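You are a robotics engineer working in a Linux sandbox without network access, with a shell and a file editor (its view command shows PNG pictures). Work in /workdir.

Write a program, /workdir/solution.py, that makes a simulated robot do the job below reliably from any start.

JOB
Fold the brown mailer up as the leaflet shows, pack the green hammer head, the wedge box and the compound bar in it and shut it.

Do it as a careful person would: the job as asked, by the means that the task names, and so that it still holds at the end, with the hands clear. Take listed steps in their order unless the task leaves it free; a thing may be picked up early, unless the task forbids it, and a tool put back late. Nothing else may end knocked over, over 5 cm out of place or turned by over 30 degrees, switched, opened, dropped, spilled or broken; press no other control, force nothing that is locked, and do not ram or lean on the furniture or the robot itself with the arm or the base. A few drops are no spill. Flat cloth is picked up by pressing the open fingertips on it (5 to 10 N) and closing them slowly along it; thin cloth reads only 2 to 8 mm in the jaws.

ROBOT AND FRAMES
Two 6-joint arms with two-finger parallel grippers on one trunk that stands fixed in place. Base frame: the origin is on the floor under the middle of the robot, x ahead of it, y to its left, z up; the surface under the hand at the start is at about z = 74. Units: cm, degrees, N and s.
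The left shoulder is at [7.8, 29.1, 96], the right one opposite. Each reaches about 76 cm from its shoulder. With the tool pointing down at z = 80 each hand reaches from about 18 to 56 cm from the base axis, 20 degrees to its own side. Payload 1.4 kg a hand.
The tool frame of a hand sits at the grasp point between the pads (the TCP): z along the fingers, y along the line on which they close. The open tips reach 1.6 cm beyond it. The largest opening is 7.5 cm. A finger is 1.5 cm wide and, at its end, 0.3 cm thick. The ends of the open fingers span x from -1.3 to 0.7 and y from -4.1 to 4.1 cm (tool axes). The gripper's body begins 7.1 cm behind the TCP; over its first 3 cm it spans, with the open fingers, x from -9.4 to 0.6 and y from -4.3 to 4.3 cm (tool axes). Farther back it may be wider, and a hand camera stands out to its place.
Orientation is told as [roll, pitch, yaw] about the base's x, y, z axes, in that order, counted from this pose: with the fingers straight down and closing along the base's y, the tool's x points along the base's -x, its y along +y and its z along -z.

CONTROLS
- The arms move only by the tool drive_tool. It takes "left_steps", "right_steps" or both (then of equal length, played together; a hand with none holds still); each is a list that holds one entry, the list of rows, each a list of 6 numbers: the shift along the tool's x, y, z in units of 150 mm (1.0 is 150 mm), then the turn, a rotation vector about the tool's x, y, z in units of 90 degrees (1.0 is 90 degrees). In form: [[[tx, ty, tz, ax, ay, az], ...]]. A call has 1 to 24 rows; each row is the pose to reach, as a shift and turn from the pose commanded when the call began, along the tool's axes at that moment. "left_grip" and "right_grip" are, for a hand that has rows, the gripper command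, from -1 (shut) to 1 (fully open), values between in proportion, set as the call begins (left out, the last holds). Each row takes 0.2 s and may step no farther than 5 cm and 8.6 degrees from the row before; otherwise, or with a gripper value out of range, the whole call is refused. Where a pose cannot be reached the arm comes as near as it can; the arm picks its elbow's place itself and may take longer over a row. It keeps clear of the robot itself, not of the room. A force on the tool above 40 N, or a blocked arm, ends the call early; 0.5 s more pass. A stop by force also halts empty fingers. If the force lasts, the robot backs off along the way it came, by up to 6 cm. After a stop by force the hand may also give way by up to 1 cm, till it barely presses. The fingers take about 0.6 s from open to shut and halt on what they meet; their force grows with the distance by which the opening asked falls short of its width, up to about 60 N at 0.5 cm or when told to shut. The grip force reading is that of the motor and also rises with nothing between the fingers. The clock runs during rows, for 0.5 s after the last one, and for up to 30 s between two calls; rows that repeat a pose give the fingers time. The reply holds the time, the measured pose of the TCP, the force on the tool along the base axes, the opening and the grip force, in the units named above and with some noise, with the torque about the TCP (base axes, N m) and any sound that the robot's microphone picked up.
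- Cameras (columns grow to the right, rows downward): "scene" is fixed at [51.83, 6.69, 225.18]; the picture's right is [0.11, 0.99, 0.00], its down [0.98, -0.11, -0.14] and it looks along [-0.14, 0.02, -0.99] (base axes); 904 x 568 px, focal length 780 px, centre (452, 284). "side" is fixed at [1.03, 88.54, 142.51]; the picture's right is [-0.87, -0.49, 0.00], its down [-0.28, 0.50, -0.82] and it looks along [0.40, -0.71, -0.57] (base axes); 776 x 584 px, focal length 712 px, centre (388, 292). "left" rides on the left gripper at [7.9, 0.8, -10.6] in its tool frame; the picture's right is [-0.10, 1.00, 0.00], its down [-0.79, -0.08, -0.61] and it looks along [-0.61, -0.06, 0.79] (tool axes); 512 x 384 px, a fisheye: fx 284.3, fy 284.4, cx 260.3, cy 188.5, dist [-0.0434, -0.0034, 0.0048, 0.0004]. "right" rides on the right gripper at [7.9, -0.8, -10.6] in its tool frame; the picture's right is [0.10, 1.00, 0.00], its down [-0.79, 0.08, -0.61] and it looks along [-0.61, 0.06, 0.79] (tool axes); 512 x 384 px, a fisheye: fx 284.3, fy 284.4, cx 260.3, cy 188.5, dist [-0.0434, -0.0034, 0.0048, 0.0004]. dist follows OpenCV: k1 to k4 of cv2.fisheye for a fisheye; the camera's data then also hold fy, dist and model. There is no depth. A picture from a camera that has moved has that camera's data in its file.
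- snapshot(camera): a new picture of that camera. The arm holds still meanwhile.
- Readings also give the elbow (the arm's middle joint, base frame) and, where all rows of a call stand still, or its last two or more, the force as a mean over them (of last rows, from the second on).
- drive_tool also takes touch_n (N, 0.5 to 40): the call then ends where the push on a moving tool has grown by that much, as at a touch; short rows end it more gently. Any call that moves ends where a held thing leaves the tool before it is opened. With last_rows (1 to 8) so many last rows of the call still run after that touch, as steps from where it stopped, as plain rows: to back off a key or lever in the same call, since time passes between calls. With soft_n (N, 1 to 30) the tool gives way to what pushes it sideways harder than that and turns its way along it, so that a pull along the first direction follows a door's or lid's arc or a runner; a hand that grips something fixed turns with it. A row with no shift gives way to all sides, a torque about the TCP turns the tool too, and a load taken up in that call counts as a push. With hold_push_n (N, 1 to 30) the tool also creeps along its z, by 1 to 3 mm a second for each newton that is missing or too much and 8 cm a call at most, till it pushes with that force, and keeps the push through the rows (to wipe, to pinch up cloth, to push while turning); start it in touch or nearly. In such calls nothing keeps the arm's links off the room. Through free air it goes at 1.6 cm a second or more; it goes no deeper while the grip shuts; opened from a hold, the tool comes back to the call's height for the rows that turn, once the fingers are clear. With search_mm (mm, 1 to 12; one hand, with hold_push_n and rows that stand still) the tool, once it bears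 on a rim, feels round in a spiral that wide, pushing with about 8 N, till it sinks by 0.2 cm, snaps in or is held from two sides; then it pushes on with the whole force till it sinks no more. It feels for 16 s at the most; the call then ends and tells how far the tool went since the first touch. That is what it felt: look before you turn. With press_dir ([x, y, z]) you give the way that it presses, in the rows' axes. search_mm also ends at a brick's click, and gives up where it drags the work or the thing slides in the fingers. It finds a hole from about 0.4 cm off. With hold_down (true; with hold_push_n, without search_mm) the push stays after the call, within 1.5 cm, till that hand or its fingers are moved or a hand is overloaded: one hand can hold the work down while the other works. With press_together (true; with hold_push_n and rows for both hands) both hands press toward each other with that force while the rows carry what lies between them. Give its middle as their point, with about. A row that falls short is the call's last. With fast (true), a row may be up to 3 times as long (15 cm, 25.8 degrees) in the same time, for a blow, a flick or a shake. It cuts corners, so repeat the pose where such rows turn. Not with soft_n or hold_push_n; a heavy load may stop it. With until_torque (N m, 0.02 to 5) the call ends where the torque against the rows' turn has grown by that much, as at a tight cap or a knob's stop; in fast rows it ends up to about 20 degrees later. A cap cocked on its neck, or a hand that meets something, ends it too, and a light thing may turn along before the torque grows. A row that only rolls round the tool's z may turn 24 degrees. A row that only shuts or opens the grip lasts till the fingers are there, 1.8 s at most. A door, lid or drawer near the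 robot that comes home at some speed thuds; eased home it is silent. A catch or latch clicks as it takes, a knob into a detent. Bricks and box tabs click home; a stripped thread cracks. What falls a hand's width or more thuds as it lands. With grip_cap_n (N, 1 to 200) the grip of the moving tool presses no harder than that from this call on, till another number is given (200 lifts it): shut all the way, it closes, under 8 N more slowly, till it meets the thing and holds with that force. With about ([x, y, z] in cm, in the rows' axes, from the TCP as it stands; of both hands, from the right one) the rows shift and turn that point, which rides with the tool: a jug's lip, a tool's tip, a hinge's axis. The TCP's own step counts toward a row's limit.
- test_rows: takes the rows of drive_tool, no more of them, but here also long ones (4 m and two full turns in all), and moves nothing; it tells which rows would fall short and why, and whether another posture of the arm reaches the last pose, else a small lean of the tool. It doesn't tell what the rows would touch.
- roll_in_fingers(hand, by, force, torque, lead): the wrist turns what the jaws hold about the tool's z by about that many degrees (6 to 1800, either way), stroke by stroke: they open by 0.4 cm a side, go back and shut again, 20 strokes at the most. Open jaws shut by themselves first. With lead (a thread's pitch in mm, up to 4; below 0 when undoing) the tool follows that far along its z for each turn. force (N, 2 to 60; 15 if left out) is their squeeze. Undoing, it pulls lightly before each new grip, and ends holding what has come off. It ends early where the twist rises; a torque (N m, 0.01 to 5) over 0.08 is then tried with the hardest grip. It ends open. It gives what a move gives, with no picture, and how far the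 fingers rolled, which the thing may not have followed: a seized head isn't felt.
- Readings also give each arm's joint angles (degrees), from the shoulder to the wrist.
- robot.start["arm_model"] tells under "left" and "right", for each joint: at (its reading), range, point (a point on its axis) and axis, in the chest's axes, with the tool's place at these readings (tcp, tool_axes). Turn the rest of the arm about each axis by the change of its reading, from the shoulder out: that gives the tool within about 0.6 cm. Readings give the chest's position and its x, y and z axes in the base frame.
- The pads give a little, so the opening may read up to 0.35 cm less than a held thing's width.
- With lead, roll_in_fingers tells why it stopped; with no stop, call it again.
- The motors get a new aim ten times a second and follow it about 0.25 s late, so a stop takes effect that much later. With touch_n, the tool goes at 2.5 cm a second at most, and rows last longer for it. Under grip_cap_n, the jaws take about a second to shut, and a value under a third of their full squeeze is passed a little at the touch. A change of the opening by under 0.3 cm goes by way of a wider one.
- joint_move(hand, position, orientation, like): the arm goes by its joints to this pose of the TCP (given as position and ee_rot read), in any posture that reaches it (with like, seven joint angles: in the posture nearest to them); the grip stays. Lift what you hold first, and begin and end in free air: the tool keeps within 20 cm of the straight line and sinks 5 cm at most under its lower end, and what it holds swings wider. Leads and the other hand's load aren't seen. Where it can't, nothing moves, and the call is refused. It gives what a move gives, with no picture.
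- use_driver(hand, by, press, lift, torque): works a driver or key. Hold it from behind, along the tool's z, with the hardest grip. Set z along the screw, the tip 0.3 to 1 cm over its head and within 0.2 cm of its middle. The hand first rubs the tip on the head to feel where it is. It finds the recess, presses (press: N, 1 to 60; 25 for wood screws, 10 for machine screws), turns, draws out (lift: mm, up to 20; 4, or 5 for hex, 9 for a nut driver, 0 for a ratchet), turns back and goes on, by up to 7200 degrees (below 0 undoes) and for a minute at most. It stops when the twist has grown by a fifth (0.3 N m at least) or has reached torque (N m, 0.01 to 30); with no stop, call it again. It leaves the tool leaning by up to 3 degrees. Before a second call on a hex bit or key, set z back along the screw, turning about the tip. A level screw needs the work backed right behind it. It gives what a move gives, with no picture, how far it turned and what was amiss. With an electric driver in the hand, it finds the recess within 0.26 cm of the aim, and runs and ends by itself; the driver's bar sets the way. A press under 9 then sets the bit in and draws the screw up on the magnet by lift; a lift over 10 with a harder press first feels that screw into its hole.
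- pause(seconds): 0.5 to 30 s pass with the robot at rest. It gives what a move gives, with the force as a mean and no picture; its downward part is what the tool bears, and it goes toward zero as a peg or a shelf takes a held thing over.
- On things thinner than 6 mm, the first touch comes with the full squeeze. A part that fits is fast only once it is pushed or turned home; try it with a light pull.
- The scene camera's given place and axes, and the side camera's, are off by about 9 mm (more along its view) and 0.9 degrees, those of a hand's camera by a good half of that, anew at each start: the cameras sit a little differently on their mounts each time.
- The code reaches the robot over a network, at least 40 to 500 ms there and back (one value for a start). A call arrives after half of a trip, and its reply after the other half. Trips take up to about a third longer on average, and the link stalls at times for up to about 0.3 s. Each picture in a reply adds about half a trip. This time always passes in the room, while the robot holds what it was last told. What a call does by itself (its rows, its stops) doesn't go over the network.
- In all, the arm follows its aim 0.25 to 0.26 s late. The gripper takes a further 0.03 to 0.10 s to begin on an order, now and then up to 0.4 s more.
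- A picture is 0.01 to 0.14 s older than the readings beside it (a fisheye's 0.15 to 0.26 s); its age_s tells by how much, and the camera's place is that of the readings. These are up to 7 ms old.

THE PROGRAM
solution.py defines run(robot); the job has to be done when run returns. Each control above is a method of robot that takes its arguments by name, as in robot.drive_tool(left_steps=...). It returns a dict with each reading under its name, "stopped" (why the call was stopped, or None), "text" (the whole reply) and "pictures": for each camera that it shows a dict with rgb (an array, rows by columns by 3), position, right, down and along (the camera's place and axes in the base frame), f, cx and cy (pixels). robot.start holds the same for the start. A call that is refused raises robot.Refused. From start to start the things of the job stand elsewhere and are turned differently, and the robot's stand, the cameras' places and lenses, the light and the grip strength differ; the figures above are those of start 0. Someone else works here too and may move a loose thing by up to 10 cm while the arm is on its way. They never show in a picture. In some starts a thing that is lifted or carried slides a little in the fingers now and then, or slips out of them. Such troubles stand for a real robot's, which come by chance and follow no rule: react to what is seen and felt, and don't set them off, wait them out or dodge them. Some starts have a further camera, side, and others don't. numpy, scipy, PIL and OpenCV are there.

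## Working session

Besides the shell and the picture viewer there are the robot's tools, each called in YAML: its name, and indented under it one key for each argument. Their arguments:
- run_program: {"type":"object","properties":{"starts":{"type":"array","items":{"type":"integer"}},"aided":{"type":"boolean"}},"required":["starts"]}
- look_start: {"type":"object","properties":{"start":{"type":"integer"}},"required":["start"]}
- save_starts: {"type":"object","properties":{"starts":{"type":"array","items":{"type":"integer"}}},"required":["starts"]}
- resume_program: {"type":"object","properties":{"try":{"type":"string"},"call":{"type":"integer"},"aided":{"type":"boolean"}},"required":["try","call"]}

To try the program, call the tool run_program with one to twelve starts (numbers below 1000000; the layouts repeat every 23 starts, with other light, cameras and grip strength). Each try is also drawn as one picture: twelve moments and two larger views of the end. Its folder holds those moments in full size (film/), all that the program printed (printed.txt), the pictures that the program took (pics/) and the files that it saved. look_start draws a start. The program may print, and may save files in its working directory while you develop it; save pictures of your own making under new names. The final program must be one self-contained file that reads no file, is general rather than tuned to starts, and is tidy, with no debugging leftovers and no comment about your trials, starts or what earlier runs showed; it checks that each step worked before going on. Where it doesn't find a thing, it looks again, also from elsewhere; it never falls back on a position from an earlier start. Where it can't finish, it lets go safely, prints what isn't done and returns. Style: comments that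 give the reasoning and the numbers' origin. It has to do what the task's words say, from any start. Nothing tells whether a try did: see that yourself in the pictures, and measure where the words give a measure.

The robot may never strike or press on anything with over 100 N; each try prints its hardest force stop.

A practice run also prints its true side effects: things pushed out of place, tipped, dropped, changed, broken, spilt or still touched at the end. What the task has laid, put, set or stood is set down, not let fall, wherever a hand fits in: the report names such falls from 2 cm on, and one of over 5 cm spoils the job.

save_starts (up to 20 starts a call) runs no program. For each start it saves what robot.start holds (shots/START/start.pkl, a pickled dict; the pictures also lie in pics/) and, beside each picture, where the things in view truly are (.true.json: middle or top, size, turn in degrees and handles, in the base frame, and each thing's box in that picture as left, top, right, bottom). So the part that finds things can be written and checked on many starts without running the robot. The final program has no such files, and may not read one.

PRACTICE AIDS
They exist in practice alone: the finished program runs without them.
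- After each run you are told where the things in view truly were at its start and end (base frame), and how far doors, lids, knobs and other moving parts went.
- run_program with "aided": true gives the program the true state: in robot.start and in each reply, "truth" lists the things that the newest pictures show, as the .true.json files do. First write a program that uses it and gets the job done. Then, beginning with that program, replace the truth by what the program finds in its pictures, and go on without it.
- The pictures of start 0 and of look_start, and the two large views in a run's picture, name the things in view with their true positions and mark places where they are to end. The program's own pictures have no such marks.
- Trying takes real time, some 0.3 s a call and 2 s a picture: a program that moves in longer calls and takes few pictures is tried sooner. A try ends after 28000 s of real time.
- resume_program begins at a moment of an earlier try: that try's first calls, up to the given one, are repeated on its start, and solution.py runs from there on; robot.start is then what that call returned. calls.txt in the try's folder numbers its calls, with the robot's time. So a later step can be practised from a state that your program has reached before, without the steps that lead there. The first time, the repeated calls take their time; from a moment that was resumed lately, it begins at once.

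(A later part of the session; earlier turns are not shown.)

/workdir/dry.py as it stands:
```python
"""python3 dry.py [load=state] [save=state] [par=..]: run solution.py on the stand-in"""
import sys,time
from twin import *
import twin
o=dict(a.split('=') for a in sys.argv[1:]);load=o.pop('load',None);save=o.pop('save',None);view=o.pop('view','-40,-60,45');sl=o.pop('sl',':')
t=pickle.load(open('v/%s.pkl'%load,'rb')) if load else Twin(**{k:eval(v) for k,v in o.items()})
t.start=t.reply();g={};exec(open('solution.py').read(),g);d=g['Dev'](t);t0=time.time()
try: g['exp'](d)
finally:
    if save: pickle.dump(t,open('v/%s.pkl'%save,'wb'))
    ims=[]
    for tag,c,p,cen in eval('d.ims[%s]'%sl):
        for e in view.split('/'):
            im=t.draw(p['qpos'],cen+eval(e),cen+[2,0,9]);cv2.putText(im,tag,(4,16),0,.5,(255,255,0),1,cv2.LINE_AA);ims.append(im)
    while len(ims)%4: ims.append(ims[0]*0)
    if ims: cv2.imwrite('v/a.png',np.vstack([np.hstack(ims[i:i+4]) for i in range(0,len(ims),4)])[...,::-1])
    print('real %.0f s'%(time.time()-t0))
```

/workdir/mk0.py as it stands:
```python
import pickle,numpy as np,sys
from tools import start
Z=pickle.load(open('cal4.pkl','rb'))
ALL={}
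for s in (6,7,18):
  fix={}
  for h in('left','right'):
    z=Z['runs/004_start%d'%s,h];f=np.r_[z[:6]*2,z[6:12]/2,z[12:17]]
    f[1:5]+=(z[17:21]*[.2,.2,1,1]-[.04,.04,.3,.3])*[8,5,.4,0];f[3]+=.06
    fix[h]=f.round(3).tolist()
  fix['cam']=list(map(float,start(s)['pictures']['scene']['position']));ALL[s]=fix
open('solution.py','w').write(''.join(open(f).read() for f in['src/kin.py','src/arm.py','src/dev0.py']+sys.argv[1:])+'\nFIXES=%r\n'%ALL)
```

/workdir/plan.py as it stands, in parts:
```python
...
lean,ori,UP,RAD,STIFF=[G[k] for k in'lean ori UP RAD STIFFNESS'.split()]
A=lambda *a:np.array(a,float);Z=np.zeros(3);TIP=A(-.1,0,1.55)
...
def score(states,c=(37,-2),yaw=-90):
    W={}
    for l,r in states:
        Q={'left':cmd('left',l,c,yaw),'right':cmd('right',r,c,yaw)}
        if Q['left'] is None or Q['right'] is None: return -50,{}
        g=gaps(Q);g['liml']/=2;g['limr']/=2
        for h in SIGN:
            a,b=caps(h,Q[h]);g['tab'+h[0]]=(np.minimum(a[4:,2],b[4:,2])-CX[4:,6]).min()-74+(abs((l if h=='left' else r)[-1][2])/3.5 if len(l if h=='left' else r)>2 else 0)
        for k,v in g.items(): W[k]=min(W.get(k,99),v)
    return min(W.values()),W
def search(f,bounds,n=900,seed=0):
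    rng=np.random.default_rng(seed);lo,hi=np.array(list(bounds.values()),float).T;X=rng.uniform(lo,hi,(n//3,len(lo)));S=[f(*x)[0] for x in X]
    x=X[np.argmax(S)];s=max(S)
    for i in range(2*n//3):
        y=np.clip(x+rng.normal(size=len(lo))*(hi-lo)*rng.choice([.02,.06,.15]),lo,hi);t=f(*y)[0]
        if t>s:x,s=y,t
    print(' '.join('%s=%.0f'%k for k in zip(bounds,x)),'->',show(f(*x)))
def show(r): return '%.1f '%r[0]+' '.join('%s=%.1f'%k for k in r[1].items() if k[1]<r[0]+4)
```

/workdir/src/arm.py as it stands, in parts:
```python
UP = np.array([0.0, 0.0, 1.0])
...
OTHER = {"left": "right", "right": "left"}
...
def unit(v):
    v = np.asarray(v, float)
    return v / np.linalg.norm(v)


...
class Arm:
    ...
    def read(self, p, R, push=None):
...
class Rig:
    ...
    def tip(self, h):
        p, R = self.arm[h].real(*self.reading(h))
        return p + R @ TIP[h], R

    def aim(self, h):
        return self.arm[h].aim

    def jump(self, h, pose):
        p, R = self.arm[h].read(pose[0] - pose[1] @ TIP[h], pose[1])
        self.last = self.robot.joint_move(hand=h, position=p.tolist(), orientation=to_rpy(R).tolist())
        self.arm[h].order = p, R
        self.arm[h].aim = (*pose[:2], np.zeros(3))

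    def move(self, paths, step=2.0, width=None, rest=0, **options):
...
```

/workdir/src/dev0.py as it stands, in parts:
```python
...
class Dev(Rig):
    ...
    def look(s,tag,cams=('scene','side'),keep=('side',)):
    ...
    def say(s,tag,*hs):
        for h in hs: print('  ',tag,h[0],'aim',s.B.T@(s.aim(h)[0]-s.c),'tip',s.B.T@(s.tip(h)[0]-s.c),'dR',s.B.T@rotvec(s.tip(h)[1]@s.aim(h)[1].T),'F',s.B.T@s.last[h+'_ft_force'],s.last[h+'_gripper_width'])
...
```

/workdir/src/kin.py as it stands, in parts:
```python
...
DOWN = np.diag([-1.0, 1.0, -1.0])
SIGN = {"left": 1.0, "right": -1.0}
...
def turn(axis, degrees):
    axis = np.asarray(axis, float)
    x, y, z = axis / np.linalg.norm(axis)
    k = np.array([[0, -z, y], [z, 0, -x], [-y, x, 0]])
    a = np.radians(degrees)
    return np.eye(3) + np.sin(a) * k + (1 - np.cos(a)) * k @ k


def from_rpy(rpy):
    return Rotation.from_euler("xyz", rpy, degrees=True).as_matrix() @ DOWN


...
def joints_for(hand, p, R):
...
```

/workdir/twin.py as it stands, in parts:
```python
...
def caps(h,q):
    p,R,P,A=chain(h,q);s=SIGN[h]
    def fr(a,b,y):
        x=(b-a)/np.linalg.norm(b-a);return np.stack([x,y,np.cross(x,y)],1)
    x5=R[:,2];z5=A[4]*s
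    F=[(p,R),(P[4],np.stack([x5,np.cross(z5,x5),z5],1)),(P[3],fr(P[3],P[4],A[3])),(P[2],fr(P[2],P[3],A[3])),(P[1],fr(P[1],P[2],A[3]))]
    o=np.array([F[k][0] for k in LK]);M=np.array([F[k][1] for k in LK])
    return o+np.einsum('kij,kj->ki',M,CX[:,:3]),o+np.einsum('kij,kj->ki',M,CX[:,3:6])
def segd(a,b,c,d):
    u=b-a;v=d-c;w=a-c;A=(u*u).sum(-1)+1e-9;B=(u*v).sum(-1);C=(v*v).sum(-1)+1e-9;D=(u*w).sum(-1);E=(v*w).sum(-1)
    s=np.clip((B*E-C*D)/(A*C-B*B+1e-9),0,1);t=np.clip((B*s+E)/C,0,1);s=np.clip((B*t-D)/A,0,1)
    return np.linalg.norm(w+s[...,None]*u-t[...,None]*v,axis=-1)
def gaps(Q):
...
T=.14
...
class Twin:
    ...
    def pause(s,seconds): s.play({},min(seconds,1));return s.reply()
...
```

run_program:
  starts: [6,18]
  aided: true

```text
start 6: the program ran to its end; ended at 30 s after 32 calls; force stops 0; side effects: none; picture: runs/015_start6/film.png
truly, at the start (base frame, cm): brown mailer middle [41.8, -0.3, 74.1], turned -93.0 degrees; green hammer head middle [30.8, 34.7, 75.1], turned -45.0 degrees; brown mailer inside top [42.2, -0.3, 74.3], turned -93.0 degrees; wedge box middle [40.8, -37.6, 74.9], turned 99.0 degrees; compound bar middle [51.2, -18.5, 74.9], turned -165.0 degrees; brown mailer left front ear middle [33.0, 12.8, 74.1], turned to -0.0 degrees (shut 90.0, open 0.0); brown mailer front wall middle [32.3, 0.1, 74.1], turned to 0.0 degrees (shut 90.0, open 0.0); brown mailer left outer wall middle [42.4, 13.4, 74.1], turned to 0.0 degrees (shut 90.0, open 0.0); brown mailer left wall top middle [42.6, 17.0, 74.1], turned to 0.0 degrees (shut 90.0, open 0.0); brown mailer left inner wall middle [42.7, 20.7, 74.1], turned to 0.0 degrees (shut 90.0, open 0.0); brown mailer right front ear middle [31.8, -12.6, 74.1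], turned to -0.0 degrees (shut 90.0, open 0.0); brown mailer left back ear middle [51.7, 12.0, 74.1], turned to 0.0 degrees (shut 90.0, open 0.0); brown mailer back wall middle [51.3, -0.8, 74.1], turned to -0.0 degrees (shut 90.0, open 0.0); brown mailer right wall top middle [41.0, -17.7, 74.1], turned to 0.0 degrees (shut 90.0, open 0.0); brown mailer right inner wall middle [40.8, -21.3, 74.1], turned to 0.0 degrees (shut 90.0, open 0.0); brown mailer right outer wall middle [41.2, -14.0, 74.1], turned to 0.0 degrees (shut 90.0, open 0.0)
truly, at the end (base frame, cm): brown mailer middle [41.8, -0.3, 74.2], turned -93.0 degrees; green hammer head middle [30.8, 34.7, 75.1], turned -45.0 degrees; brown mailer inside top [42.2, -0.4, 74.3], turned -93.0 degrees; wedge box middle [40.8, -37.6, 74.9], turned 99.0 degrees; compound bar middle [51.2, -18.5, 74.9], turned -165.0 degrees; brown mailer front wall middle [32.3, 0.1, 74.1], turned to 0.0 degrees (shut 90.0, open 0.0); brown mailer left front ear middle [33.0, 12.8, 74.2], turned to 0.0 degrees (shut 90.0, open 0.0); brown mailer left inner wall middle [42.7, 20.7, 74.2], turned to -0.0 degrees (shut 90.0, open 0.0); brown mailer left outer wall middle [42.4, 13.3, 74.2], turned to 0.1 degrees (shut 90.0, open 0.0); brown mailer left wall top middle [42.6, 17.0, 74.2], turned to -0.0 degrees (shut 90.0, open 0.0); brown mailer left back ear middle [51.7, 12.0, 74.2], turned to 0.0 degrees (shut 90.0, open 0.0); brown mailer right front ear middle [31.9, -12.7, 74.2], turned to 0.0 degrees (shut 90.0, open 0.0); brown mailer back wall middle [51.3, -0.8, 74.2], turned to -0.0 degrees (shut 90.0, open 0.0); brown mailer right outer wall middle [41.2, -14.0, 74.2], turned to 0.0 degrees (shut 90.0, open 0.0);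 brown mailer left lid wing middle [61.2, 10.5, 74.2], turned to 0.0 degrees (shut 90.0, open 0.0); brown mailer right wall top middle [41.0, -17.7, 74.2], turned to -0.0 degrees (shut 90.0, open 0.0)
truly, parts that move: brown mailer left front ear turns from 90 (shut) to 0 (open) degrees: -0 at the start, -0 to -0 on the way, 0 at the end; brown mailer front wall turns from 90 (shut) to 0 (open) degrees: 0 at the start, 0 to 0 on the way, 0 at the end; brown mailer left outer wall turns from 90 (shut) to 0 (open) degrees: 0 at the start, 0 to 0.1 on the way, 0.1 at the end; brown mailer left wall top turns from 90 (shut) to 0 (open) degrees: 0 at the start, 0 to 0 on the way, -0 at the end; brown mailer left inner wall turns from 90 (shut) to 0 (open) degrees: 0 at the start, 0 to 0 on the way, -0 at the end; brown mailer right front ear turns from 90 (shut) to 0 (open) degrees: -0 at the start, -0 to -0 on the way, 0 at the end; brown mailer left back ear turns from 90 (shut) to 0 (open) degrees: 0 at the start, 0 to 0 on the way, 0 at the end; brown mailer back wall turns from 90 (shut) to 0 (open) degrees: -0 at the start, -0 to -0 on the way, -0 at the end
  up r aim [ -6.15 -10.59   0.35] tip [ -6.15 -10.59   0.35] dR [0. 0. 0.] F [ 0.39 -5.49  3.7 ] 4.02
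up t 18.5 [41.8 -0.3] -93.0 0  
   >> left hand out of reach, approached as far as the arm can: row 1 (row 1: the arm would meet the other arm; short by 0.8 cm and 1.0 degrees)
   >> right hand out of reach, approached as far as the arm can: row 1 (row 1: the arm would meet the other arm; short by 0.8 cm and 0.0 degrees)
   >> stopped in row 1 (left hand): the arm was blocked (hand on something outside); the commanded pose is now the measured one
STOPPED stopped in row 1 (left hand): the arm was blocked (hand on something outside); the commanded pose is now the measured one
let t 20.1 [41.8 -0.3] -93.0 0  
   down r aim [ -6.   -12.08   0.35] tip [ -5.9  -11.78   0.31] dR [ 0.17  0.04 -0.16] F [-1.38 -0.37  6.8 ] 3.97
   >> left hand out of reach, approached as far as the arm can: row 4 (row 4: the arm would meet the other arm; short by 1.0 cm and 2.0 degrees)
   >> right hand out of reach, approached as far as the arm can: row 4 (row 4: the arm would meet the other arm; short by 0.9 cm and 2.0 degrees)
STOPPED None
   push r aim [ -5.93 -10.61   0.34] tip [ -5.93 -10.61   0.34] dR [0. 0. 0.] F [ 3.21 -7.74  3.9 ] 4.02
   push l aim [-7.94  3.71 -0.07] tip [-7.94  3.71 -0.07] dR [0. 0. 0.] F [-2.69 -2.14 18.4 ] 0.0
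   >> right hand out of reach, approached as far as the arm can: row 1 (row 1: the arm would meet the other arm; short by 3.4 cm and 5.0 degrees)
STOPPED None
   up r aim [ -5.93 -10.62   0.34] tip [ -5.93 -10.62   0.34] dR [0. 0. 0.] F [ 0.87 -5.06  3.4 ] 4.02
up t 25.4 [41.8 -0.3] -93.0 0  
   >> left hand out of reach, approached as far as the arm can: row 1 (row 1: the arm would meet the other arm; short by 0.8 cm and 1.0 degrees)
   >> right hand out of reach, approached as far as the arm can: row 1 (row 1: the arm would meet the other arm; short by 0.9 cm and 0.0 degrees)
   >> stopped in row 1 (left hand): the arm was blocked (hand on something outside); the commanded pose is now the measured one
STOPPED stopped in row 1 (left hand): the arm was blocked (hand on something outside); the commanded pose is now the measured one
let t 27.1 [41.8 -0.3] -93.0 0  
LIMIT left [47.2 25.6 83.9] [ -3.  65.  44.  89.  56. -50.]
LIMIT left [47.4 29.3 85.5] [ -7.  69.  33.  99.  58. -54.]
   >> left hand out of reach, approached as far as the arm can: row 7 (row 7: joint 4 at its end (1 is at the shoulder); short by 3.1 cm and 0.0 degrees)
STOPPED None

start 18: the program ran to its end; ended at 30 s after 32 calls; force stops 0; side effects: none; picture: runs/015_start18/film.png
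truly, at the start (base frame, cm): brown mailer middle [37.3, -3.6, 74.1], turned -98.0 degrees; green hammer head middle [37.7, 41.1, 75.1], turned 177.0 degrees; brown mailer inside top [37.7, -3.7, 74.3], turned -98.0 degrees; wedge box middle [49.4, -35.2, 74.9], turned -61.0 degrees; compound bar middle [31.2, -35.1, 74.9], turned -4.0 degrees; brown mailer left front ear middle [29.7, 10.3, 74.1], turned to -0.0 degrees (shut 90.0, open 0.0); brown mailer left outer wall middle [39.1, 10.0, 74.1], turned to 0.0 degrees (shut 90.0, open 0.0); brown mailer left wall top middle [39.6, 13.6, 74.1], turned to 0.0 degrees (shut 90.0, open 0.0); brown mailer front wall middle [27.9, -2.3, 74.1], turned to 0.0 degrees (shut 90.0, open 0.0); brown mailer left inner wall middle [40.1, 17.2, 74.1], turned to 0.0 degrees (shut 90.0, open 0.0); brown mailer left back ear middle [48.3, 7.8, 74.1], turned to 0.0 degrees (shut 90.0, open 0.0); brown mailer back wall middle [46.7, -4.9, 74.1], turned to -0.0 degrees (shut 90.0, open 0.0); brown mailer right front ear middle [26.3, -15.0, 74.1], turned to -0.0 degrees (shut 90.0, open 0.0); brown mailer right outer wall middle [35.4, -17.2, 74.1], turned to 0.0 degrees (shut 90.0, open 0.0); brown mailer left lid wing middle [57.6, 5.4, 74.1], turned to 0.0 degrees (shut 90.0, open 0.0); brown mailer lid middle [56.0, -6.2, 74.1], turned to -0.0 degrees (shut 90.0, open 0.0)
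truly, at the end (base frame, cm): brown mailer middle [38.4, 4.8, 74.2], turned -96.0 degrees; green hammer head middle [37.7, 41.1, 75.1], turned 177.0 degrees; brown mailer inside top [38.8, 4.7, 74.3], turned -96.0 degrees; wedge box middle [49.4, -35.2, 74.9], turned -61.0 degrees; compound bar middle [31.2, -35.1, 74.9], turned -4.0 degrees; brown mailer front wall middle [28.9, 5.8, 74.2], turned to 0.6 degrees (shut 90.0, open 0.0); brown mailer left inner wall middle [40.6, 25.7, 74.2], turned to 0.0 degrees (shut 90.0, open 0.0); brown mailer left wall top middle [40.2, 22.0, 74.2], turned to 0.0 degrees (shut 90.0, open 0.0); brown mailer right front ear middle [27.7, -6.9, 74.2], turned to 0.1 degrees (shut 90.0, open 0.0); brown mailer left outer wall middle [39.8, 18.4, 74.2], turned to 0.0 degrees (shut 90.0, open 0.0); brown mailer left back ear middle [49.0, 16.5, 74.2], turned to 0.2 degrees (shut 90.0, open 0.0); brown mailer right outer wall middle [36.9, -8.9, 74.2], turned to -0.0 degrees (shut 90.0, open 0.0); brown mailer left front ear middle [30.4, 18.4, 74.2], turned to 0.2 degrees (shut 90.0, open 0.0); brown mailer right wall top middle [36.5, -12.5, 74.2], turned to 0.0 degrees (shut 90.0, open 0.0); brown mailer back wall middle [47.8, 3.8, 74.2], turned to -0.0 degrees (shut 90.0, open 0.0); brown mailer left lid wing middle [58.4, 14.4, 74.2], turned to 0.2 degrees (shut 90.0, open 0.0)
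truly, parts that move: brown mailer left front ear turns from 90 (shut) to 0 (open) degrees: -0 at the start, -0 to 0.2 on the way, 0.2 at the end; brown mailer left outer wall turns from 90 (shut) to 0 (open) degrees: 0 at the start, 0 to 0.4 on the way, 0 at the end; brown mailer left wall top turns from 90 (shut) to 0 (open) degrees: 0 at the start, 0 to 0 on the way, 0 at the end; brown mailer front wall turns from 90 (shut) to 0 (open) degrees: 0 at the start, 0 to 5.4 on the way, 0.6 at the end; brown mailer left inner wall turns from 90 (shut) to 0 (open) degrees: 0 at the start, 0 to 0 on the way, 0 at the end; brown mailer left back ear turns from 90 (shut) to 0 (open) degrees: 0 at the start, 0 to 0.2 on the way, 0.2 at the end; brown mailer back wall turns from 90 (shut) to 0 (open) degrees: -0 at the start, -0 to -0 on the way, -0 at the end; brown mailer right front ear turns from 90 (shut) to 0 (open) degrees: -0 at the start, -0 to 0.1 on the way, 0.1 at the end
 meet the other arm; short by 2.1 cm and 0.0 degrees)
STOPPED None
let t 13.7 [37.4 -3.7] -97.0 0 fw=2.7 
   >> right hand out of reach, approached as far as the arm can: row 1 (row 1: the arm would meet the other arm; short by 0.7 cm and 0.0 degrees)
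STOPPED None
   down r aim [ -5.95 -10.27   1.11] tip [ -5.95 -10.27   1.11] dR [0. 0. 0.] F [-0.38 -5.89 -2.3 ] 4.06
   >> left hand out of reach, approached as far as the arm can: row 1 (row 1: the arm would meet the other arm; short by 1.8 cm and 2.0 degrees)
STOPPED None
   push r aim [ -5.94 -10.28   1.06] tip [ -5.94 -10.28   1.06] dR [0. 0. 0.] F [ 0.36 -5.4  -0.9 ] 4.06
   push l aim [-7.64  3.81 -0.11] tip [-7.64  3.81 -0.11] dR [0. 0. 0.] F [-0.59  2.35 15.9 ] 0.0
   >> right hand out of reach, approached as far as the arm can: row 1 (row 1: the arm would meet the other arm; short by 1.2 cm and 2.0 degrees)
STOPPED None
   up r aim [ -5.9  -10.17   1.09] tip [ -5.9  -10.17   1.09] dR [0. 0. 0.] F [ 2.24 -9.2  -1.  ] 4.11
up t 17.5 [37.4 -3.7] -97.0 0 fw=5.4 
   >> left hand out of reach, approached as far as the arm can: row 1 (row 1: the arm would meet the other arm; short by 1.1 cm and 1.0 degrees)
   >> right hand out of reach, approached as far as the arm can: row 1 (row 1: the arm would meet the other arm; short by 1.1 cm and 0.0 degrees)
   >> stopped in row 1 (left hand): the arm was blocked (hand on something outside); the commanded pose is now the measured one
STOPPED stopped in row 1 (left hand): the arm was blocked (hand on something outside); the commanded pose is now the measured one
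let t 19.3 [37.5 -3.8] -97.0 0  
   down r aim [ -6.   -12.08   0.35] tip [ -6.33 -11.3    0.41] dR [1.43 0.75 0.16] F [ 0.13 -1.09  7.4 ] 3.96
   push r aim [ -6.   -10.88   0.35] tip [ -6.16 -10.41   0.41] dR [ 1.05  0.42 -0.03] F [ 0.05 -6.95  2.6 ] 4.05
   push l aim [-7.   4.   0.3] tip [-7.74  3.64 -0.1 ] dR [-0.96  1.57 -0.43] F [-1.71  5.73 16.6 ] 0.0
   >> right hand out of reach, approached as far as the arm can: row 1 (row 1: the arm would meet the other arm; short by 0.7 cm and 0.0 degrees)
STOPPED None
   up r aim [ -6.22 -10.37   0.93] tip [ -6.22 -10.37   0.93] dR [0. 0. 0.] F [-5.55 -4.01 -2.  ] 4.04
up t 24.8 [37.5 -3.8] -97.0 0 fw=3.7 
   >> right hand out of reach, approached as far as the arm can: row 1 (row 1: the arm would meet the other arm; short by 2.1 cm and 0.0 degrees)
STOPPED None
let t 26.7 [37.5 -3.8] -97.0 0 fw=3.8 
LIMIT left [45.2 25.3 85.9] [ -2.  61.  48.  93.  57. -52.]
```

```bash
cd /workdir && cat > gapl.py <<'E'
from twin import *
import sys,re
np.set_printoptions(precision=1,suppress=True,linewidth=200)
for run in sys.argv[1:]:
  L=pickle.load(open(run+'/log.pkl','rb'));cmd={};last=None
  for n,kw,r in L:
    if n=='joint_move': cmd[kw['hand']]=np.array(kw['position']),from_rpy(kw['orientation'])
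    if n=='drive_tool':
        c0=dict(cmd);H=[h for h in SIGN if h+'_steps' in kw];bad='out of reach' in r['text']
        for i in range(len(kw[H[0]+'_steps'][0])):
            for h in H:
                x=np.array(kw[h+'_steps'][0][i]);p,R=c0[h];cmd[h]=p+R@x[:3]*15,R@Rotation.from_rotvec(x[3:]*90,degrees=True).as_matrix()
            if bad:
                Q={h:joints_for(h,*cmd[h]) for h in SIGN};(a,b),(c,d)=[caps(h,Q[h]) for h in SIGN];rr=CX[:,6]
                g=segd(a[:,None],b[:,None],c[None],d[None])-rr[:,None]-rr;k=np.argsort(g.ravel())[:3]
                print(i+1,[(int(j//15),int(j%15),round(float(g.ravel()[j]),1)) for j in k],Q['left'],Q['right'],{k:round(float(v),1) for k,v in gaps(Q).items() if 'body' in k})
        if bad: print(re.findall(r'.*out of reach.*',r['text']));break
E
python3 gapl.py runs/015_start6 runs/015_start18 runs/013_start6 runs/013_start18; grep -v "^   >>" runs/015_start18/printed.txt | head -8
```

```text
1 [(14, 10, 0.5), (14, 11, 0.8), (14, 12, 1.9)] [ 18.5  65.9  50.3  67.2  51.3 -24.1] [ 61.8  49.3  72.   56.9 101.6 -28.1] {'bodyl': 3.8, 'bodyr': 4.2}
2 [(14, 10, 0.0), (14, 11, 0.5), (14, 12, 1.9)] [ 18.5  67.4  51.4  64.7  51.3 -24.1] [ 61.8  49.3  72.   56.9 101.6 -28.1] {'bodyl': 3.8, 'bodyr': 4.2}
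3 [(14, 10, -0.6), (14, 11, 0.3), (14, 12, 1.9)] [ 18.5  69.   52.   62.4  51.3 -24.1] [ 61.8  49.3  72.   56.9 101.6 -28.1] {'bodyl': 3.8, 'bodyr': 4.2}
4 [(14, 10, -1.0), (14, 11, 0.2), (14, 12, 1.9)] [ 18.5  70.1  52.2  61.1  51.3 -24.1] [ 61.8  49.3  72.   56.9 101.6 -28.1] {'bodyl': 3.8, 'bodyr': 4.2}
5 [(14, 10, -1.6), (14, 11, 0.1), (14, 12, 2.0)] [ 18.5  71.8  52.9  59.9  53.6 -24.8] [ 61.8  49.3  72.   56.9 101.6 -28.1] {'bodyl': 3.9, 'bodyr': 4.2}
6 [(14, 10, -2.2), (14, 11, 0.1), (13, 10, 1.5)] [ 18.5  73.6  53.7  58.8  56.  -25.5] [ 61.8  49.3  72.   56.9 101.6 -28.1] {'bodyl': 3.9, 'bodyr': 4.2}
7 [(14, 10, -2.8), (14, 11, 0.1), (13, 10, 1.0)] [ 18.5  75.3  54.4  57.6  58.4 -26.3] [ 61.8  49.3  72.   56.9 101.6 -28.1] {'bodyl': 3.9, 'bodyr': 4.2}
['left hand out of reach, approached as far as the arm can: row 2 (row 2: the arm would meet the other arm; short by 0.4 cm and 0.0 degrees)']
1 [(14, 10, 0.9), (14, 11, 1.9), (14, 13, 3.5)] [ 24.2  62.8  56.5  65.3  50.7 -22.3] [ 65.7  40.   88.3  49.6 101.9 -14.6] {'bodyl': 3.8, 'bodyr': 4.0}
2 [(14, 10, 0.5), (14, 11, 1.7), (14, 13, 3.5)] [ 24.2  64.3  57.5  62.8  50.7 -22.3] [ 65.7  40.   88.3  49.6 101.9 -14.6] {'bodyl': 3.8, 'bodyr': 4.0}
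3 [(14, 10, -0.1), (14, 11, 1.5), (14, 13, 3.4)] [ 24.2  66.   58.1  60.5  50.7 -22.3] [ 65.7  40.   88.3  49.6 101.9 -14.6] {'bodyl': 3.8, 'bodyr': 4.0}
4 [(14, 10, -0.4), (14, 11, 1.4), (14, 13, 3.4)] [ 24.2  67.   58.3  59.2  50.7 -22.3] [ 65.7  40.   88.3  49.6 101.9 -14.6] {'bodyl': 3.8, 'bodyr': 4.0}
5 [(14, 10, -0.9), (14, 11, 1.3), (14, 12, 3.5)] [ 24.2  68.7  59.   57.9  53.1 -23. ] [ 65.7  40.   88.3  49.6 101.9 -14.6] {'bodyl': 3.8, 'bodyr': 4.0}
6 [(14, 10, -1.4), (14, 11, 1.3), (14, 12, 3.5)] [ 24.2  70.4  59.7  56.6  55.5 -23.8] [ 65.7  40.   88.3  49.6 101.9 -14.6] {'bodyl': 3.9, 'bodyr': 4.0}
7 [(14, 10, -1.8), (14, 11, 1.3), (14, 9, 3.4)] [ 24.2  72.1  60.4  55.4  57.9 -24.6] [ 65.7  40.   88.3  49.6 101.9 -14.6] {'bodyl': 3.9, 'bodyr': 4.0}
['left hand out of reach, approached as far as the arm can: row 3 (row 3: the arm would meet the other arm; short by 1.0 cm and 0.0 degrees)']
1 [(13, 11, 2.8), (13, 10, 3.0), (13, 12, 3.4)] [ 35.9  45.8  82.8  32.2  64.1 -53. ] [ 55.6  32.1 102.6  42.7 101.1 -34.3] {'bodyl': 3.9, 'bodyr': 4.1}
2 [(13, 10, 2.1), (13, 11, 2.2), (13, 12, 3.1)] [ 35.9  47.5  83.8  29.4  64.1 -52.9] [ 55.6  32.1 102.6  42.7 101.1 -34.3] {'bodyl': 3.9, 'bodyr': 4.1}
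3 [(13, 10, 1.2), (13, 11, 1.7), (13, 12, 2.9)] [ 35.9  49.3  84.6  26.7  64.1 -52.9] [ 55.6  32.1 102.6  42.7 101.1 -34.3] {'bodyl': 3.9, 'bodyr': 4.1}
4 [(13, 10, 0.7), (13, 11, 1.4), (13, 12, 2.8)] [ 35.9  50.5  85.   25.1  64.1 -52.9] [ 55.6  32.1 102.6  42.7 101.1 -34.3] {'bodyl': 3.9, 'bodyr': 4.1}
5 [(13, 10, -0.2), (13, 11, 1.0), (13, 12, 2.7)] [ 35.9  52.4  86.1  26.4  65.2 -52.9] [ 55.6  32.1 102.6  42.7 101.1 -34.3] {'bodyl': 3.9, 'bodyr': 4.1}
6 [(13, 10, -1.1), (13, 11, 0.8), (13, 13, 2.7)] [ 35.9  54.3  87.2  27.7  66.2 -52.9] [ 55.6  32.1 102.6  42.7 101.1 -34.3] {'bodyl': 3.9, 'bodyr': 4.1}
7 [(13, 10, -2.0), (13, 11, 0.6), (13, 13, 2.7)] [ 35.9  56.2  88.2  29.   67.3 -52.9] [ 55.6  32.1 102.6  42.7 101.1 -34.3] {'bodyl': 3.9, 'bodyr': 4.1}
['left hand out of reach, approached as far as the arm can: row 5 (row 5: the arm would meet the other arm; short by 0.6 cm and 1.0 degrees)']
1 [(5, 3, 2.8), (1, 3, 3.3), (13, 10, 3.4)] [ 42.   54.5  90.8  28.6  67.2 -50.9] [ 60.3  33.7 117.8  26.  101.3 -19.9] {'bodyl': 3.9, 'bodyr': 2.8}
2 [(5, 3, 2.0), (13, 10, 2.6), (1, 3, 2.6)] [ 42.   54.5  90.8  28.6  67.2 -50.9] [ 59.1  33.9 117.1  25.6 102.  -21.1] {'bodyl': 3.9, 'bodyr': 3.6}
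3 [(3, 1, -0.6), (3, 3, -0.6), (4, 1, -0.2)] [ 42.7  54.9  91.6  31.3  65.6 -50.1] [ 57.9  33.6 116.4  23.3 106.3 -22.4] {'bodyl': 3.9, 'bodyr': 4.0}
4 [(6, 3, -2.7), (9, 3, -2.1), (4, 1, -1.7)] [ 43.5  55.3  92.3  34.   64.  -49.4] [ 56.8  33.2 115.6  21.  110.5 -23.7] {'bodyl': 3.9, 'bodyr': 4.0}
['left hand out of reach, approached as far as the arm can: row 4 (row 4: the arm would meet the other arm; short by 1.3 cm and 3.0 degrees)', 'right hand out of reach, approached as far as the arm can: row 4 (row 4: the arm would meet the other arm; short by 1.8 cm and 4.0 degrees)']
STOPPED None
   down r aim [ -6.   -12.08   0.35] tip [ -5.97 -12.29   0.34] dR [-0.56 -0.01  0.03] F [-1.61 -0.02  7.3 ] 4.03
   push r aim [ -6.   -10.88   0.35] tip [ -5.9  -10.33   0.39] dR [ 0.32  0.32 -0.34] F [-1.83 -7.12  2.3 ] 4.07
   push l aim [-7.   4.   0.3] tip [-7.63  3.74 -0.08] dR [-0.57  1.3  -0.35] F [-0.89  8.46 15.5 ] 0.0
STOPPED None
   up r aim [ -5.69 -10.27   0.79] tip [ -5.69 -10.27   0.79] dR [0. 0. 0.] F [-0.82 -6.38 -3.3 ] 4.06
up t 11.8 [37.4 -3.7] -97.0 0 fw=2.6 
STOPPED None
```

```bash
cd /workdir && cat > t.py <<'E'
from plan import *
def f(yaw,u,hv,az,tilt,xaz):
    R=lean(90,10,180);Rh=lean(az,tilt,xaz);S=[]
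    for a in A(0,50)*RAD:
        rad=A(0,-np.cos(a),np.sin(a));S.append(((A(u,-6.15+2,0)+6.7*rad,R,-8*rad),(A(u,hv,.3),Rh,A(0,-4,-15))))
    s,W=score(S,(38,0),yaw);W['bodyl']+=4;W['bodyr']+=4;W['tabr']+=3
    return min(W.values()),W
for yaw in(-120,-130,-145):
    search(f,dict(yaw=(yaw,yaw),u=(-6,6),hv=(0,4.5),az=(-200,0),tilt=(0,35),xaz=(-170,60)),450)
    for u in(0,3,6):print(u,show(f(yaw,u,4,-90,25,0)),'|',show(f(yaw,u,4,-120,30,-30)))
E
python3 t.py
```

```text
Traceback (most recent call last):
  File "/workdir/t.py", line 9, in <module>
    search(f,dict(yaw=(yaw,yaw),u=(-6,6),hv=(0,4.5),az=(-200,0),tilt=(0,35),xaz=(-170,60)),450)
    ~~~~~~^^^^^^^^^^^^^^^^^^^^^^^^^^^^^^^^^^^^^^^^^^^^^^^^^^^^^^^^^^^^^^^^^^^^^^^^^^^^^^^^^^^^^
  File "/workdir/plan.py", line 23, in search
    rng=np.random.default_rng(seed);lo,hi=np.array(list(bounds.values()),float).T;X=rng.uniform(lo,hi,(n//3,len(lo)));S=[f(*x)[0] for x in X]
                                                                                                                         ~^^^^
  File "/workdir/t.py", line 6, in f
    s,W=score(S,(38,0),yaw);W['bodyl']+=4;W['bodyr']+=4;W['tabr']+=3
                            ~^^^^^^^^^
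KeyError: 'bodyl'
```

```bash
cd /workdir && sed -i "s/g=gaps(Q);g\['liml'\]\/=2;g\['limr'\]\/=2/g={k:v*(2 if 'body' in k else .5 if 'lim' in k else 1) for k,v in gaps(Q).items()}/; s/.min()-74+/.min()-71+/" plan.py && sed -i "s/s,W=score(S,(38,0),yaw).*/return score(S,(38,0),yaw)/" t.py && python3 t.py
```

```text
yaw=-120 u=5 hv=3 az=-93 tilt=31 xaz=-143 -> 6.5 arm=6.5 hand=6.6 bodyl=6.8 bodyr=8.3 limr=8.3 tabr=6.6
0 -50.0  | 4.3 arm=4.3 hand=6.0 bodyl=8.0 bodyr=8.0 tabr=7.0
3 0.7 arm=0.7 | 5.2 arm=5.2 hand=6.0 bodyl=8.1 bodyr=8.0 tabr=7.6
6 1.8 arm=1.8 bodyl=5.3 | 5.3 arm=6.1 hand=6.1 bodyl=5.3 bodyr=8.0 tabr=8.2
yaw=-130 u=1 hv=4 az=-74 tilt=28 xaz=-133 -> 6.8 arm=6.8 hand=7.0 bodyl=8.0 bodyr=8.3 limr=6.8 tabr=6.9
0 3.0 arm=3.0 hand=5.2 | 5.9 arm=6.2 hand=5.9 bodyl=8.0 bodyr=8.0 tabr=7.4
3 4.1 arm=4.1 hand=5.4 bodyl=8.0 bodyr=8.1 | 5.9 arm=6.6 hand=5.9 bodyl=8.0 bodyr=8.0 tabr=8.1
6 3.9 arm=5.6 hand=5.7 bodyl=3.9 | 3.9 arm=7.3 hand=6.0 bodyl=3.9
yaw=-145 u=1 hv=4 az=-120 tilt=35 xaz=-28 -> 7.6 arm=9.8 hand=7.6 bodyl=8.0 liml=9.3 bodyr=7.9 tabr=7.7
0 5.4 arm=6.0 hand=5.4 bodyl=8.0 liml=8.5 bodyr=8.1 tabr=8.5 | 6.6 arm=8.5 hand=6.6 bodyl=8.0 liml=8.5 bodyr=8.0 tabr=8.1
3 5.4 arm=6.4 hand=5.4 bodyl=8.0 bodyr=8.1 tabr=9.1 | 6.4 arm=8.4 hand=6.4 bodyl=8.0 bodyr=8.0 tabr=8.7
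6 3.6 arm=7.0 hand=5.5 bodyl=3.6 | 3.6 hand=6.3 bodyl=3.6
```

```bash
cd /workdir && cat > e_lib.py <<'E'
A=lambda *a:np.array(a,float)
Z=np.zeros(3);L,Rt='left','right'
def park(d,h): d.jump(h,(A(28,36*SIGN[h],96),DOWN))
def drag(d,h,c,yaw,at=(0,0),x0=None):
    at=A(*at,.3);dy=(yaw-d.yaw+180)%360-180
    R=turn(UP,-42*SIGN[h]-dy/2)@DOWN;p0=d.c+d.B@at;p1=A(*c,74)+turn(UP,yaw)@at;F=-7*UP
    d.jump(h,(p0+5*UP,R));d.move({h:[(p0+UP,R,Z),(p0,R,Z),(p0,R,F)]},width=7)
    R=turn(UP,dy)@R;d.move({h:[(p1,R,F)]},step=1.5);d.move({h:[(p1,R,Z),(p1+8*UP,R,Z)]});d.look('drag')
def lift(d,h,edge,hinge,axis,out,xaz,hold,push=8,tang=2.5,to=55,n=5,w=4,tilt=10,press=4,follow=0):
    g=OTHER[h];out=unit(out);hinge=A(*hinge);e=A(*edge)
    R=lean(np.degrees(np.arctan2(-out[1],-out[0])),tilt,xaz)
    y=np.sign(R[:,1]@out)*w/2
    P=lambda p,F=Z,R=R:d.P(p-R[:,1]*y,R,F)
    d.move({h:[P(e+out*1.2+3*UP),P(e+out*1.2+.3*UP),P(e+out*1.2,-press*UP)]},width=w,step=1.5)
    H=lambda F:d.P(hold[0],hold[1],hold[2]+F)
    d.move({h:[P(e,-press*UP-2*out),P(e,-press*UP-(push+1)*out)],g:[H(Z),H(out*push*.5)]},step=1)
    d.say('push',h,g)
    path=[]
    for a in np.linspace(0,to,n+1)[1:]:
        M=turn(axis,a);p=hinge+M@(e-hinge);path.append(P(p,M@(tang*UP-push*out),turn(axis,a*follow)@R))
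    d.move({h:path},step=4)
    d.say('up',h);d.look('up')
    d.move({h:[P(p+out*1.5+UP,Z,turn(axis,a*follow)@R)],g:[H(Z)]})
    d.look('let')
def press(d,h,p,R,F=15,w=0):
    p=A(*p,.3);d.move({h:[d.P(p+UP,R),d.P(p,R),d.P(p,R,-F*UP)]},width=w);return p,R,-F*UP
E
cat > e1.py <<'E'
def wall(d,a,r=3,u=0):
    return d.P(A(u,-6.15-r*np.cos(a*RAD),.14+r*np.sin(a*RAD)),lean(90,min(30 if r<5 else 15,90-a),180))
def exp(d):
    park(d,L);drag(d,Rt,(38,0),-130)
    Rh=lean(-120,30,-30)
    d.move({Rt:[d.P(A(2,4,5),Rh)]});d.jump(L,d.P(A(2,-12,6),lean(90,10,180)))
    hold=press(d,Rt,(2,4),Rh)
    for push in {6:(5,8,11),7:(5,8,11),18:(8,11,5)}[d.n]:
        lift(d,L,(2.5,-12.85,0),(0,-6.15,0),(-1,0,0),(0,-1,0),180,hold,push=push)
        if d.ang['fw']>20:break
    d.move({Rt:[d.P(hold[0],Rh),d.P(A(14,20,10),Rh)]},step=4)
    if d.ang['fw']>20:
        d.move({L:[wall(d,d.ang['fw'],7)]},width=5);c,B=d.c,d.B
        for to,t in ((70,0),(90,0),(105,0),(105,0),(105,10),(120,0),(80,0),(60,0),(110,0)):
            a=max(60,d.ang['fw'])
            d.move({L:[wall(d,d.ang['fw'])]},width=5);d.c,d.B=c,B;d.move({L:[wall(d,a)]},width=0,rest=3)
            d.move({L:[wall(d,b) for b in np.linspace(a,to,8)]})
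            if t: d.robot.pause(seconds=t);d.say('fold',L)
            d.look('at%d'%to,keep=());d.c,d.B=c,B
            d.move({L:[wall(d,to-np.sign(to-a)*12 if to>60 else 65)]},width=6,rest=3);d.look('rest')
        d.robot.pause(seconds=20);d.look('later')
    p,R,_=d.aim(L);Rh=lean(20,20,180)
    d.move({L:[(p-R[:,2]*6,R,Z),d.P(A(4,0,9),Rh)]})
    hold=press(d,L,(4,0),Rh)
    d.move({Rt:[d.P(A(13.5,23,6),lean(-108.6,10,-18.6))]})
    for push in (5,8,3):
        lift(d,Rt,(13.3,22.8,0),(0,6.15,0),(1,0,0),(.32,.95,0),-18.6,hold,push=push,tang=1.2,to=45,n=6)
        if d.ang['bw']>15:break
E
python3 mk0.py e_lib.py e1.py && python3 dry.py view=-10,-70,50 2>&1 | awk 'NR<16||NR>46'
```

```text
drag t 8.5 [37.9 -1. ] -91 0  
      R f0:floor=9 | 
real 2 s
Traceback (most recent call last):
  File "/workdir/dry.py", line 8, in <module>
    try: g['exp'](d)
         ~~~~~~~~^^^
  File "<string>", line 268, in exp
  File "<string>", line 166, in move
  File "<string>", line 121, in read
ValueError: out of reach right [41.82 -3.09 80.87]
```

View /workdir/v/a.png

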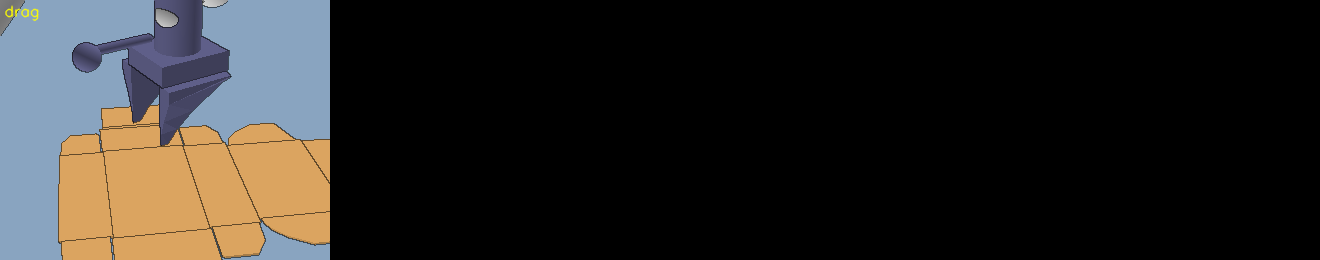

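```bash
cd /workdir && python3 - <<'E'
t=open('twin.py').read()
open('src/gap.py','w').write('\n'+t[t.index('CAP=['):t.index('T=.14')])
s=open('mk0.py').read().replace("'src/dev0.py'","'src/gap.py','src/dev0.py'");open('mk0.py','w').write(s)
s=open('e_lib.py').read()
a=s.index('def drag');b=s.index('def lift')
s=s[:a]+'''def natural(h,p):
    r=p[:2]-[6,30*SIGN[h]];az=np.degrees(np.arctan2(r[1],r[0]))
    return lean(az,np.clip((np.linalg.norm(r)-40)*1.6,0,45),az+180)
SPOTS=[A(s*u,v,.3) for s in(1,-1) for u,v in((21,0),(14,0),(12.5,9.5),(12.5,-9.5),(3,-10),(5,0),(3,12),(3,20),(11,20),(4,27))]
def drag(d,c,yaw):
  for stroke in range(6):
    dy=(yaw-d.yaw+180)%360-180;dc=A(*c,74)-d.c
    if abs(dy)<4 and np.linalg.norm(dc)<1.2: return
    f=1/np.ceil(abs(dy)/60+1e-6);T=np.linspace(0,1,int(abs(dy)*f/10)+3)*f
    at=lambda p,t:d.c+dc*t+turn(UP,d.yaw+dy*t)@p
    Q={h:[(p,[joints_for(h,x+3*UP,natural(h,x)) for x in(at(p,0),at(p,f/2),at(p,f))]) for p in SPOTS if min(at(p,t)[0] for t in T)>28] for h in SIGN}
    Q={h:[(p,q) for p,q in Q[h] if all(x is not None for x in q)] for h in SIGN}
    sc,pl,pr=max(((min(3.5,min(min(gaps({L:x,Rt:y}).values()) for x,y in zip(a,b)))+np.linalg.norm(p-q)/20,p,q) for p,a in Q[L] for q,b in Q[Rt] if at(p,f/2)[1]>at(q,f/2)[1]+15),key=lambda x:x[0])
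    P={L:pl,Rt:pr};pose=lambda h,t,z=0,F=0:(at(P[h],t)+z*UP,natural(h,at(P[h],t)),-F*UP)
    for h in SIGN: d.jump(h,pose(h,0,5))
    d.move({h:[pose(h,0,1),pose(h,0),pose(h,0,0,4)] for h in SIGN},width=0)
    d.move({h:[pose(h,t,0,4) for t in T[1:]] for h in SIGN},step=2.5)
    d.move({h:[(d.aim(h)[0]+(d.aim(h)[0]-d.tip(h)[0])*[1,1,0],*d.aim(h)[1:])] for h in SIGN})
    d.move({h:[pose(h,f),pose(h,f,8)] for h in SIGN},step=3);d.look('drag')
'''+s[b:]
open('e_lib.py','w').write(s)
s=open('e1.py').read().replace("park(d,L);drag(d,Rt,(38,0),-130)","park(d,L);park(d,Rt);drag(d,(38,0),-130)").replace("d.move({Rt:[d.P(A(2,4,5),Rh)]});d.jump(L,d.P(A(2,-12,6),lean(90,10,180)))","d.jump(L,d.P(A(2,-12,6),lean(90,10,180)));d.jump(Rt,d.P(A(2,4,5),Rh))")
open('e1.py','w').write(s)
E
python3 mk0.py e_lib.py e1.py && python3 dry.py view=10,-70,50 2>&1 | awk 'NR<16||NR>46'
```

```text
drag t 12.4 [39.7 -0.9] -123 0  
      L f0:liw=8 R f0:rlw=10 | 
drag t 20.0 [38.5 -0.6] -127 0  
      L f0:lfe=4 R f0:tf=13 | 
   push l aim [  2.5  -10.88   0.35] tip [  2.7  -10.82   0.41] dR [ 0.39 -0.31 -0.08] F [  0.27 -10.21   4.98] 4.03
   push r aim [2.  4.  0.3] tip [1.96 4.09 0.37] dR [ 0.24 -0.01  0.03] F [-0.15  4.24 15.24] -0.09
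   up l aim [ 2.5  -8.02  5.84] tip [ 2.69 -8.89  5.12] dR [-1.58 -0.41  0.24] F [ 0.47 -8.91  3.04] 4.03
up t 29.4 [38.5 -0.7] -127 0 fw=44.9 
      L f0:fw=16 L f0:table=7 R f0:floor=15 | bodyl=0.7
let t 30.3 [38.5 -0.7] -127 0 fw=37.7 
      L f0:fw=4 R f0:floor=8 | 
at70 t 37.8 [38.8 -1.1] -127 1 fw=68.1 
      L f0:fw=13 L f1:fw=12 R f0:floor=8 | bodyl=2.4
rest t 39.3 [39.5 -1.6] -127 0 fw=60 
      L f0:fw=7 L f1:fw=7 | 
at110 t 84.6 [38.3 -0.6] -127 1 bw=1.1 fw=109.1 
      L f0:fw=7 L f1:fw=8 | 
rest t 86.1 [38.9 -1. ] -127 0 fw=101.4 
      L f0:fw=7 L f1:fw=7 | 
later t 86.1 [38.9 -1. ] -127 0 fw=101.4 
       | 
   push r aim [12.67 20.93  0.35] tip [12.46 20.93  0.39] dR [0.16 0.21 0.47] F [0.29 6.54 3.96] 4.02
   push l aim [4.  0.  0.3] tip [ 4.09 -0.    0.46] dR [-0.05  0.25  0.03] F [-0.1  -2.23 15.66] -0.09
   up r aim [12.67 16.06 12.12] tip [12.5  16.14 12.16] dR [0.08 0.31 0.29] F [-1.49  6.92  3.51] 4.02
up t 96.7 [38.9 -1. ] -127 0 bw=39 fw=101.4 l=7.2 rlw=4.5 
      L f0:floor=15 R f0:rlw=6 R f0:table=22 | 
let t 97.4 [38.9 -1. ] -127 0 bw=29.9 fw=101.4 
      L f0:floor=15 R f0:rlw=5 | 
real 20 s
```

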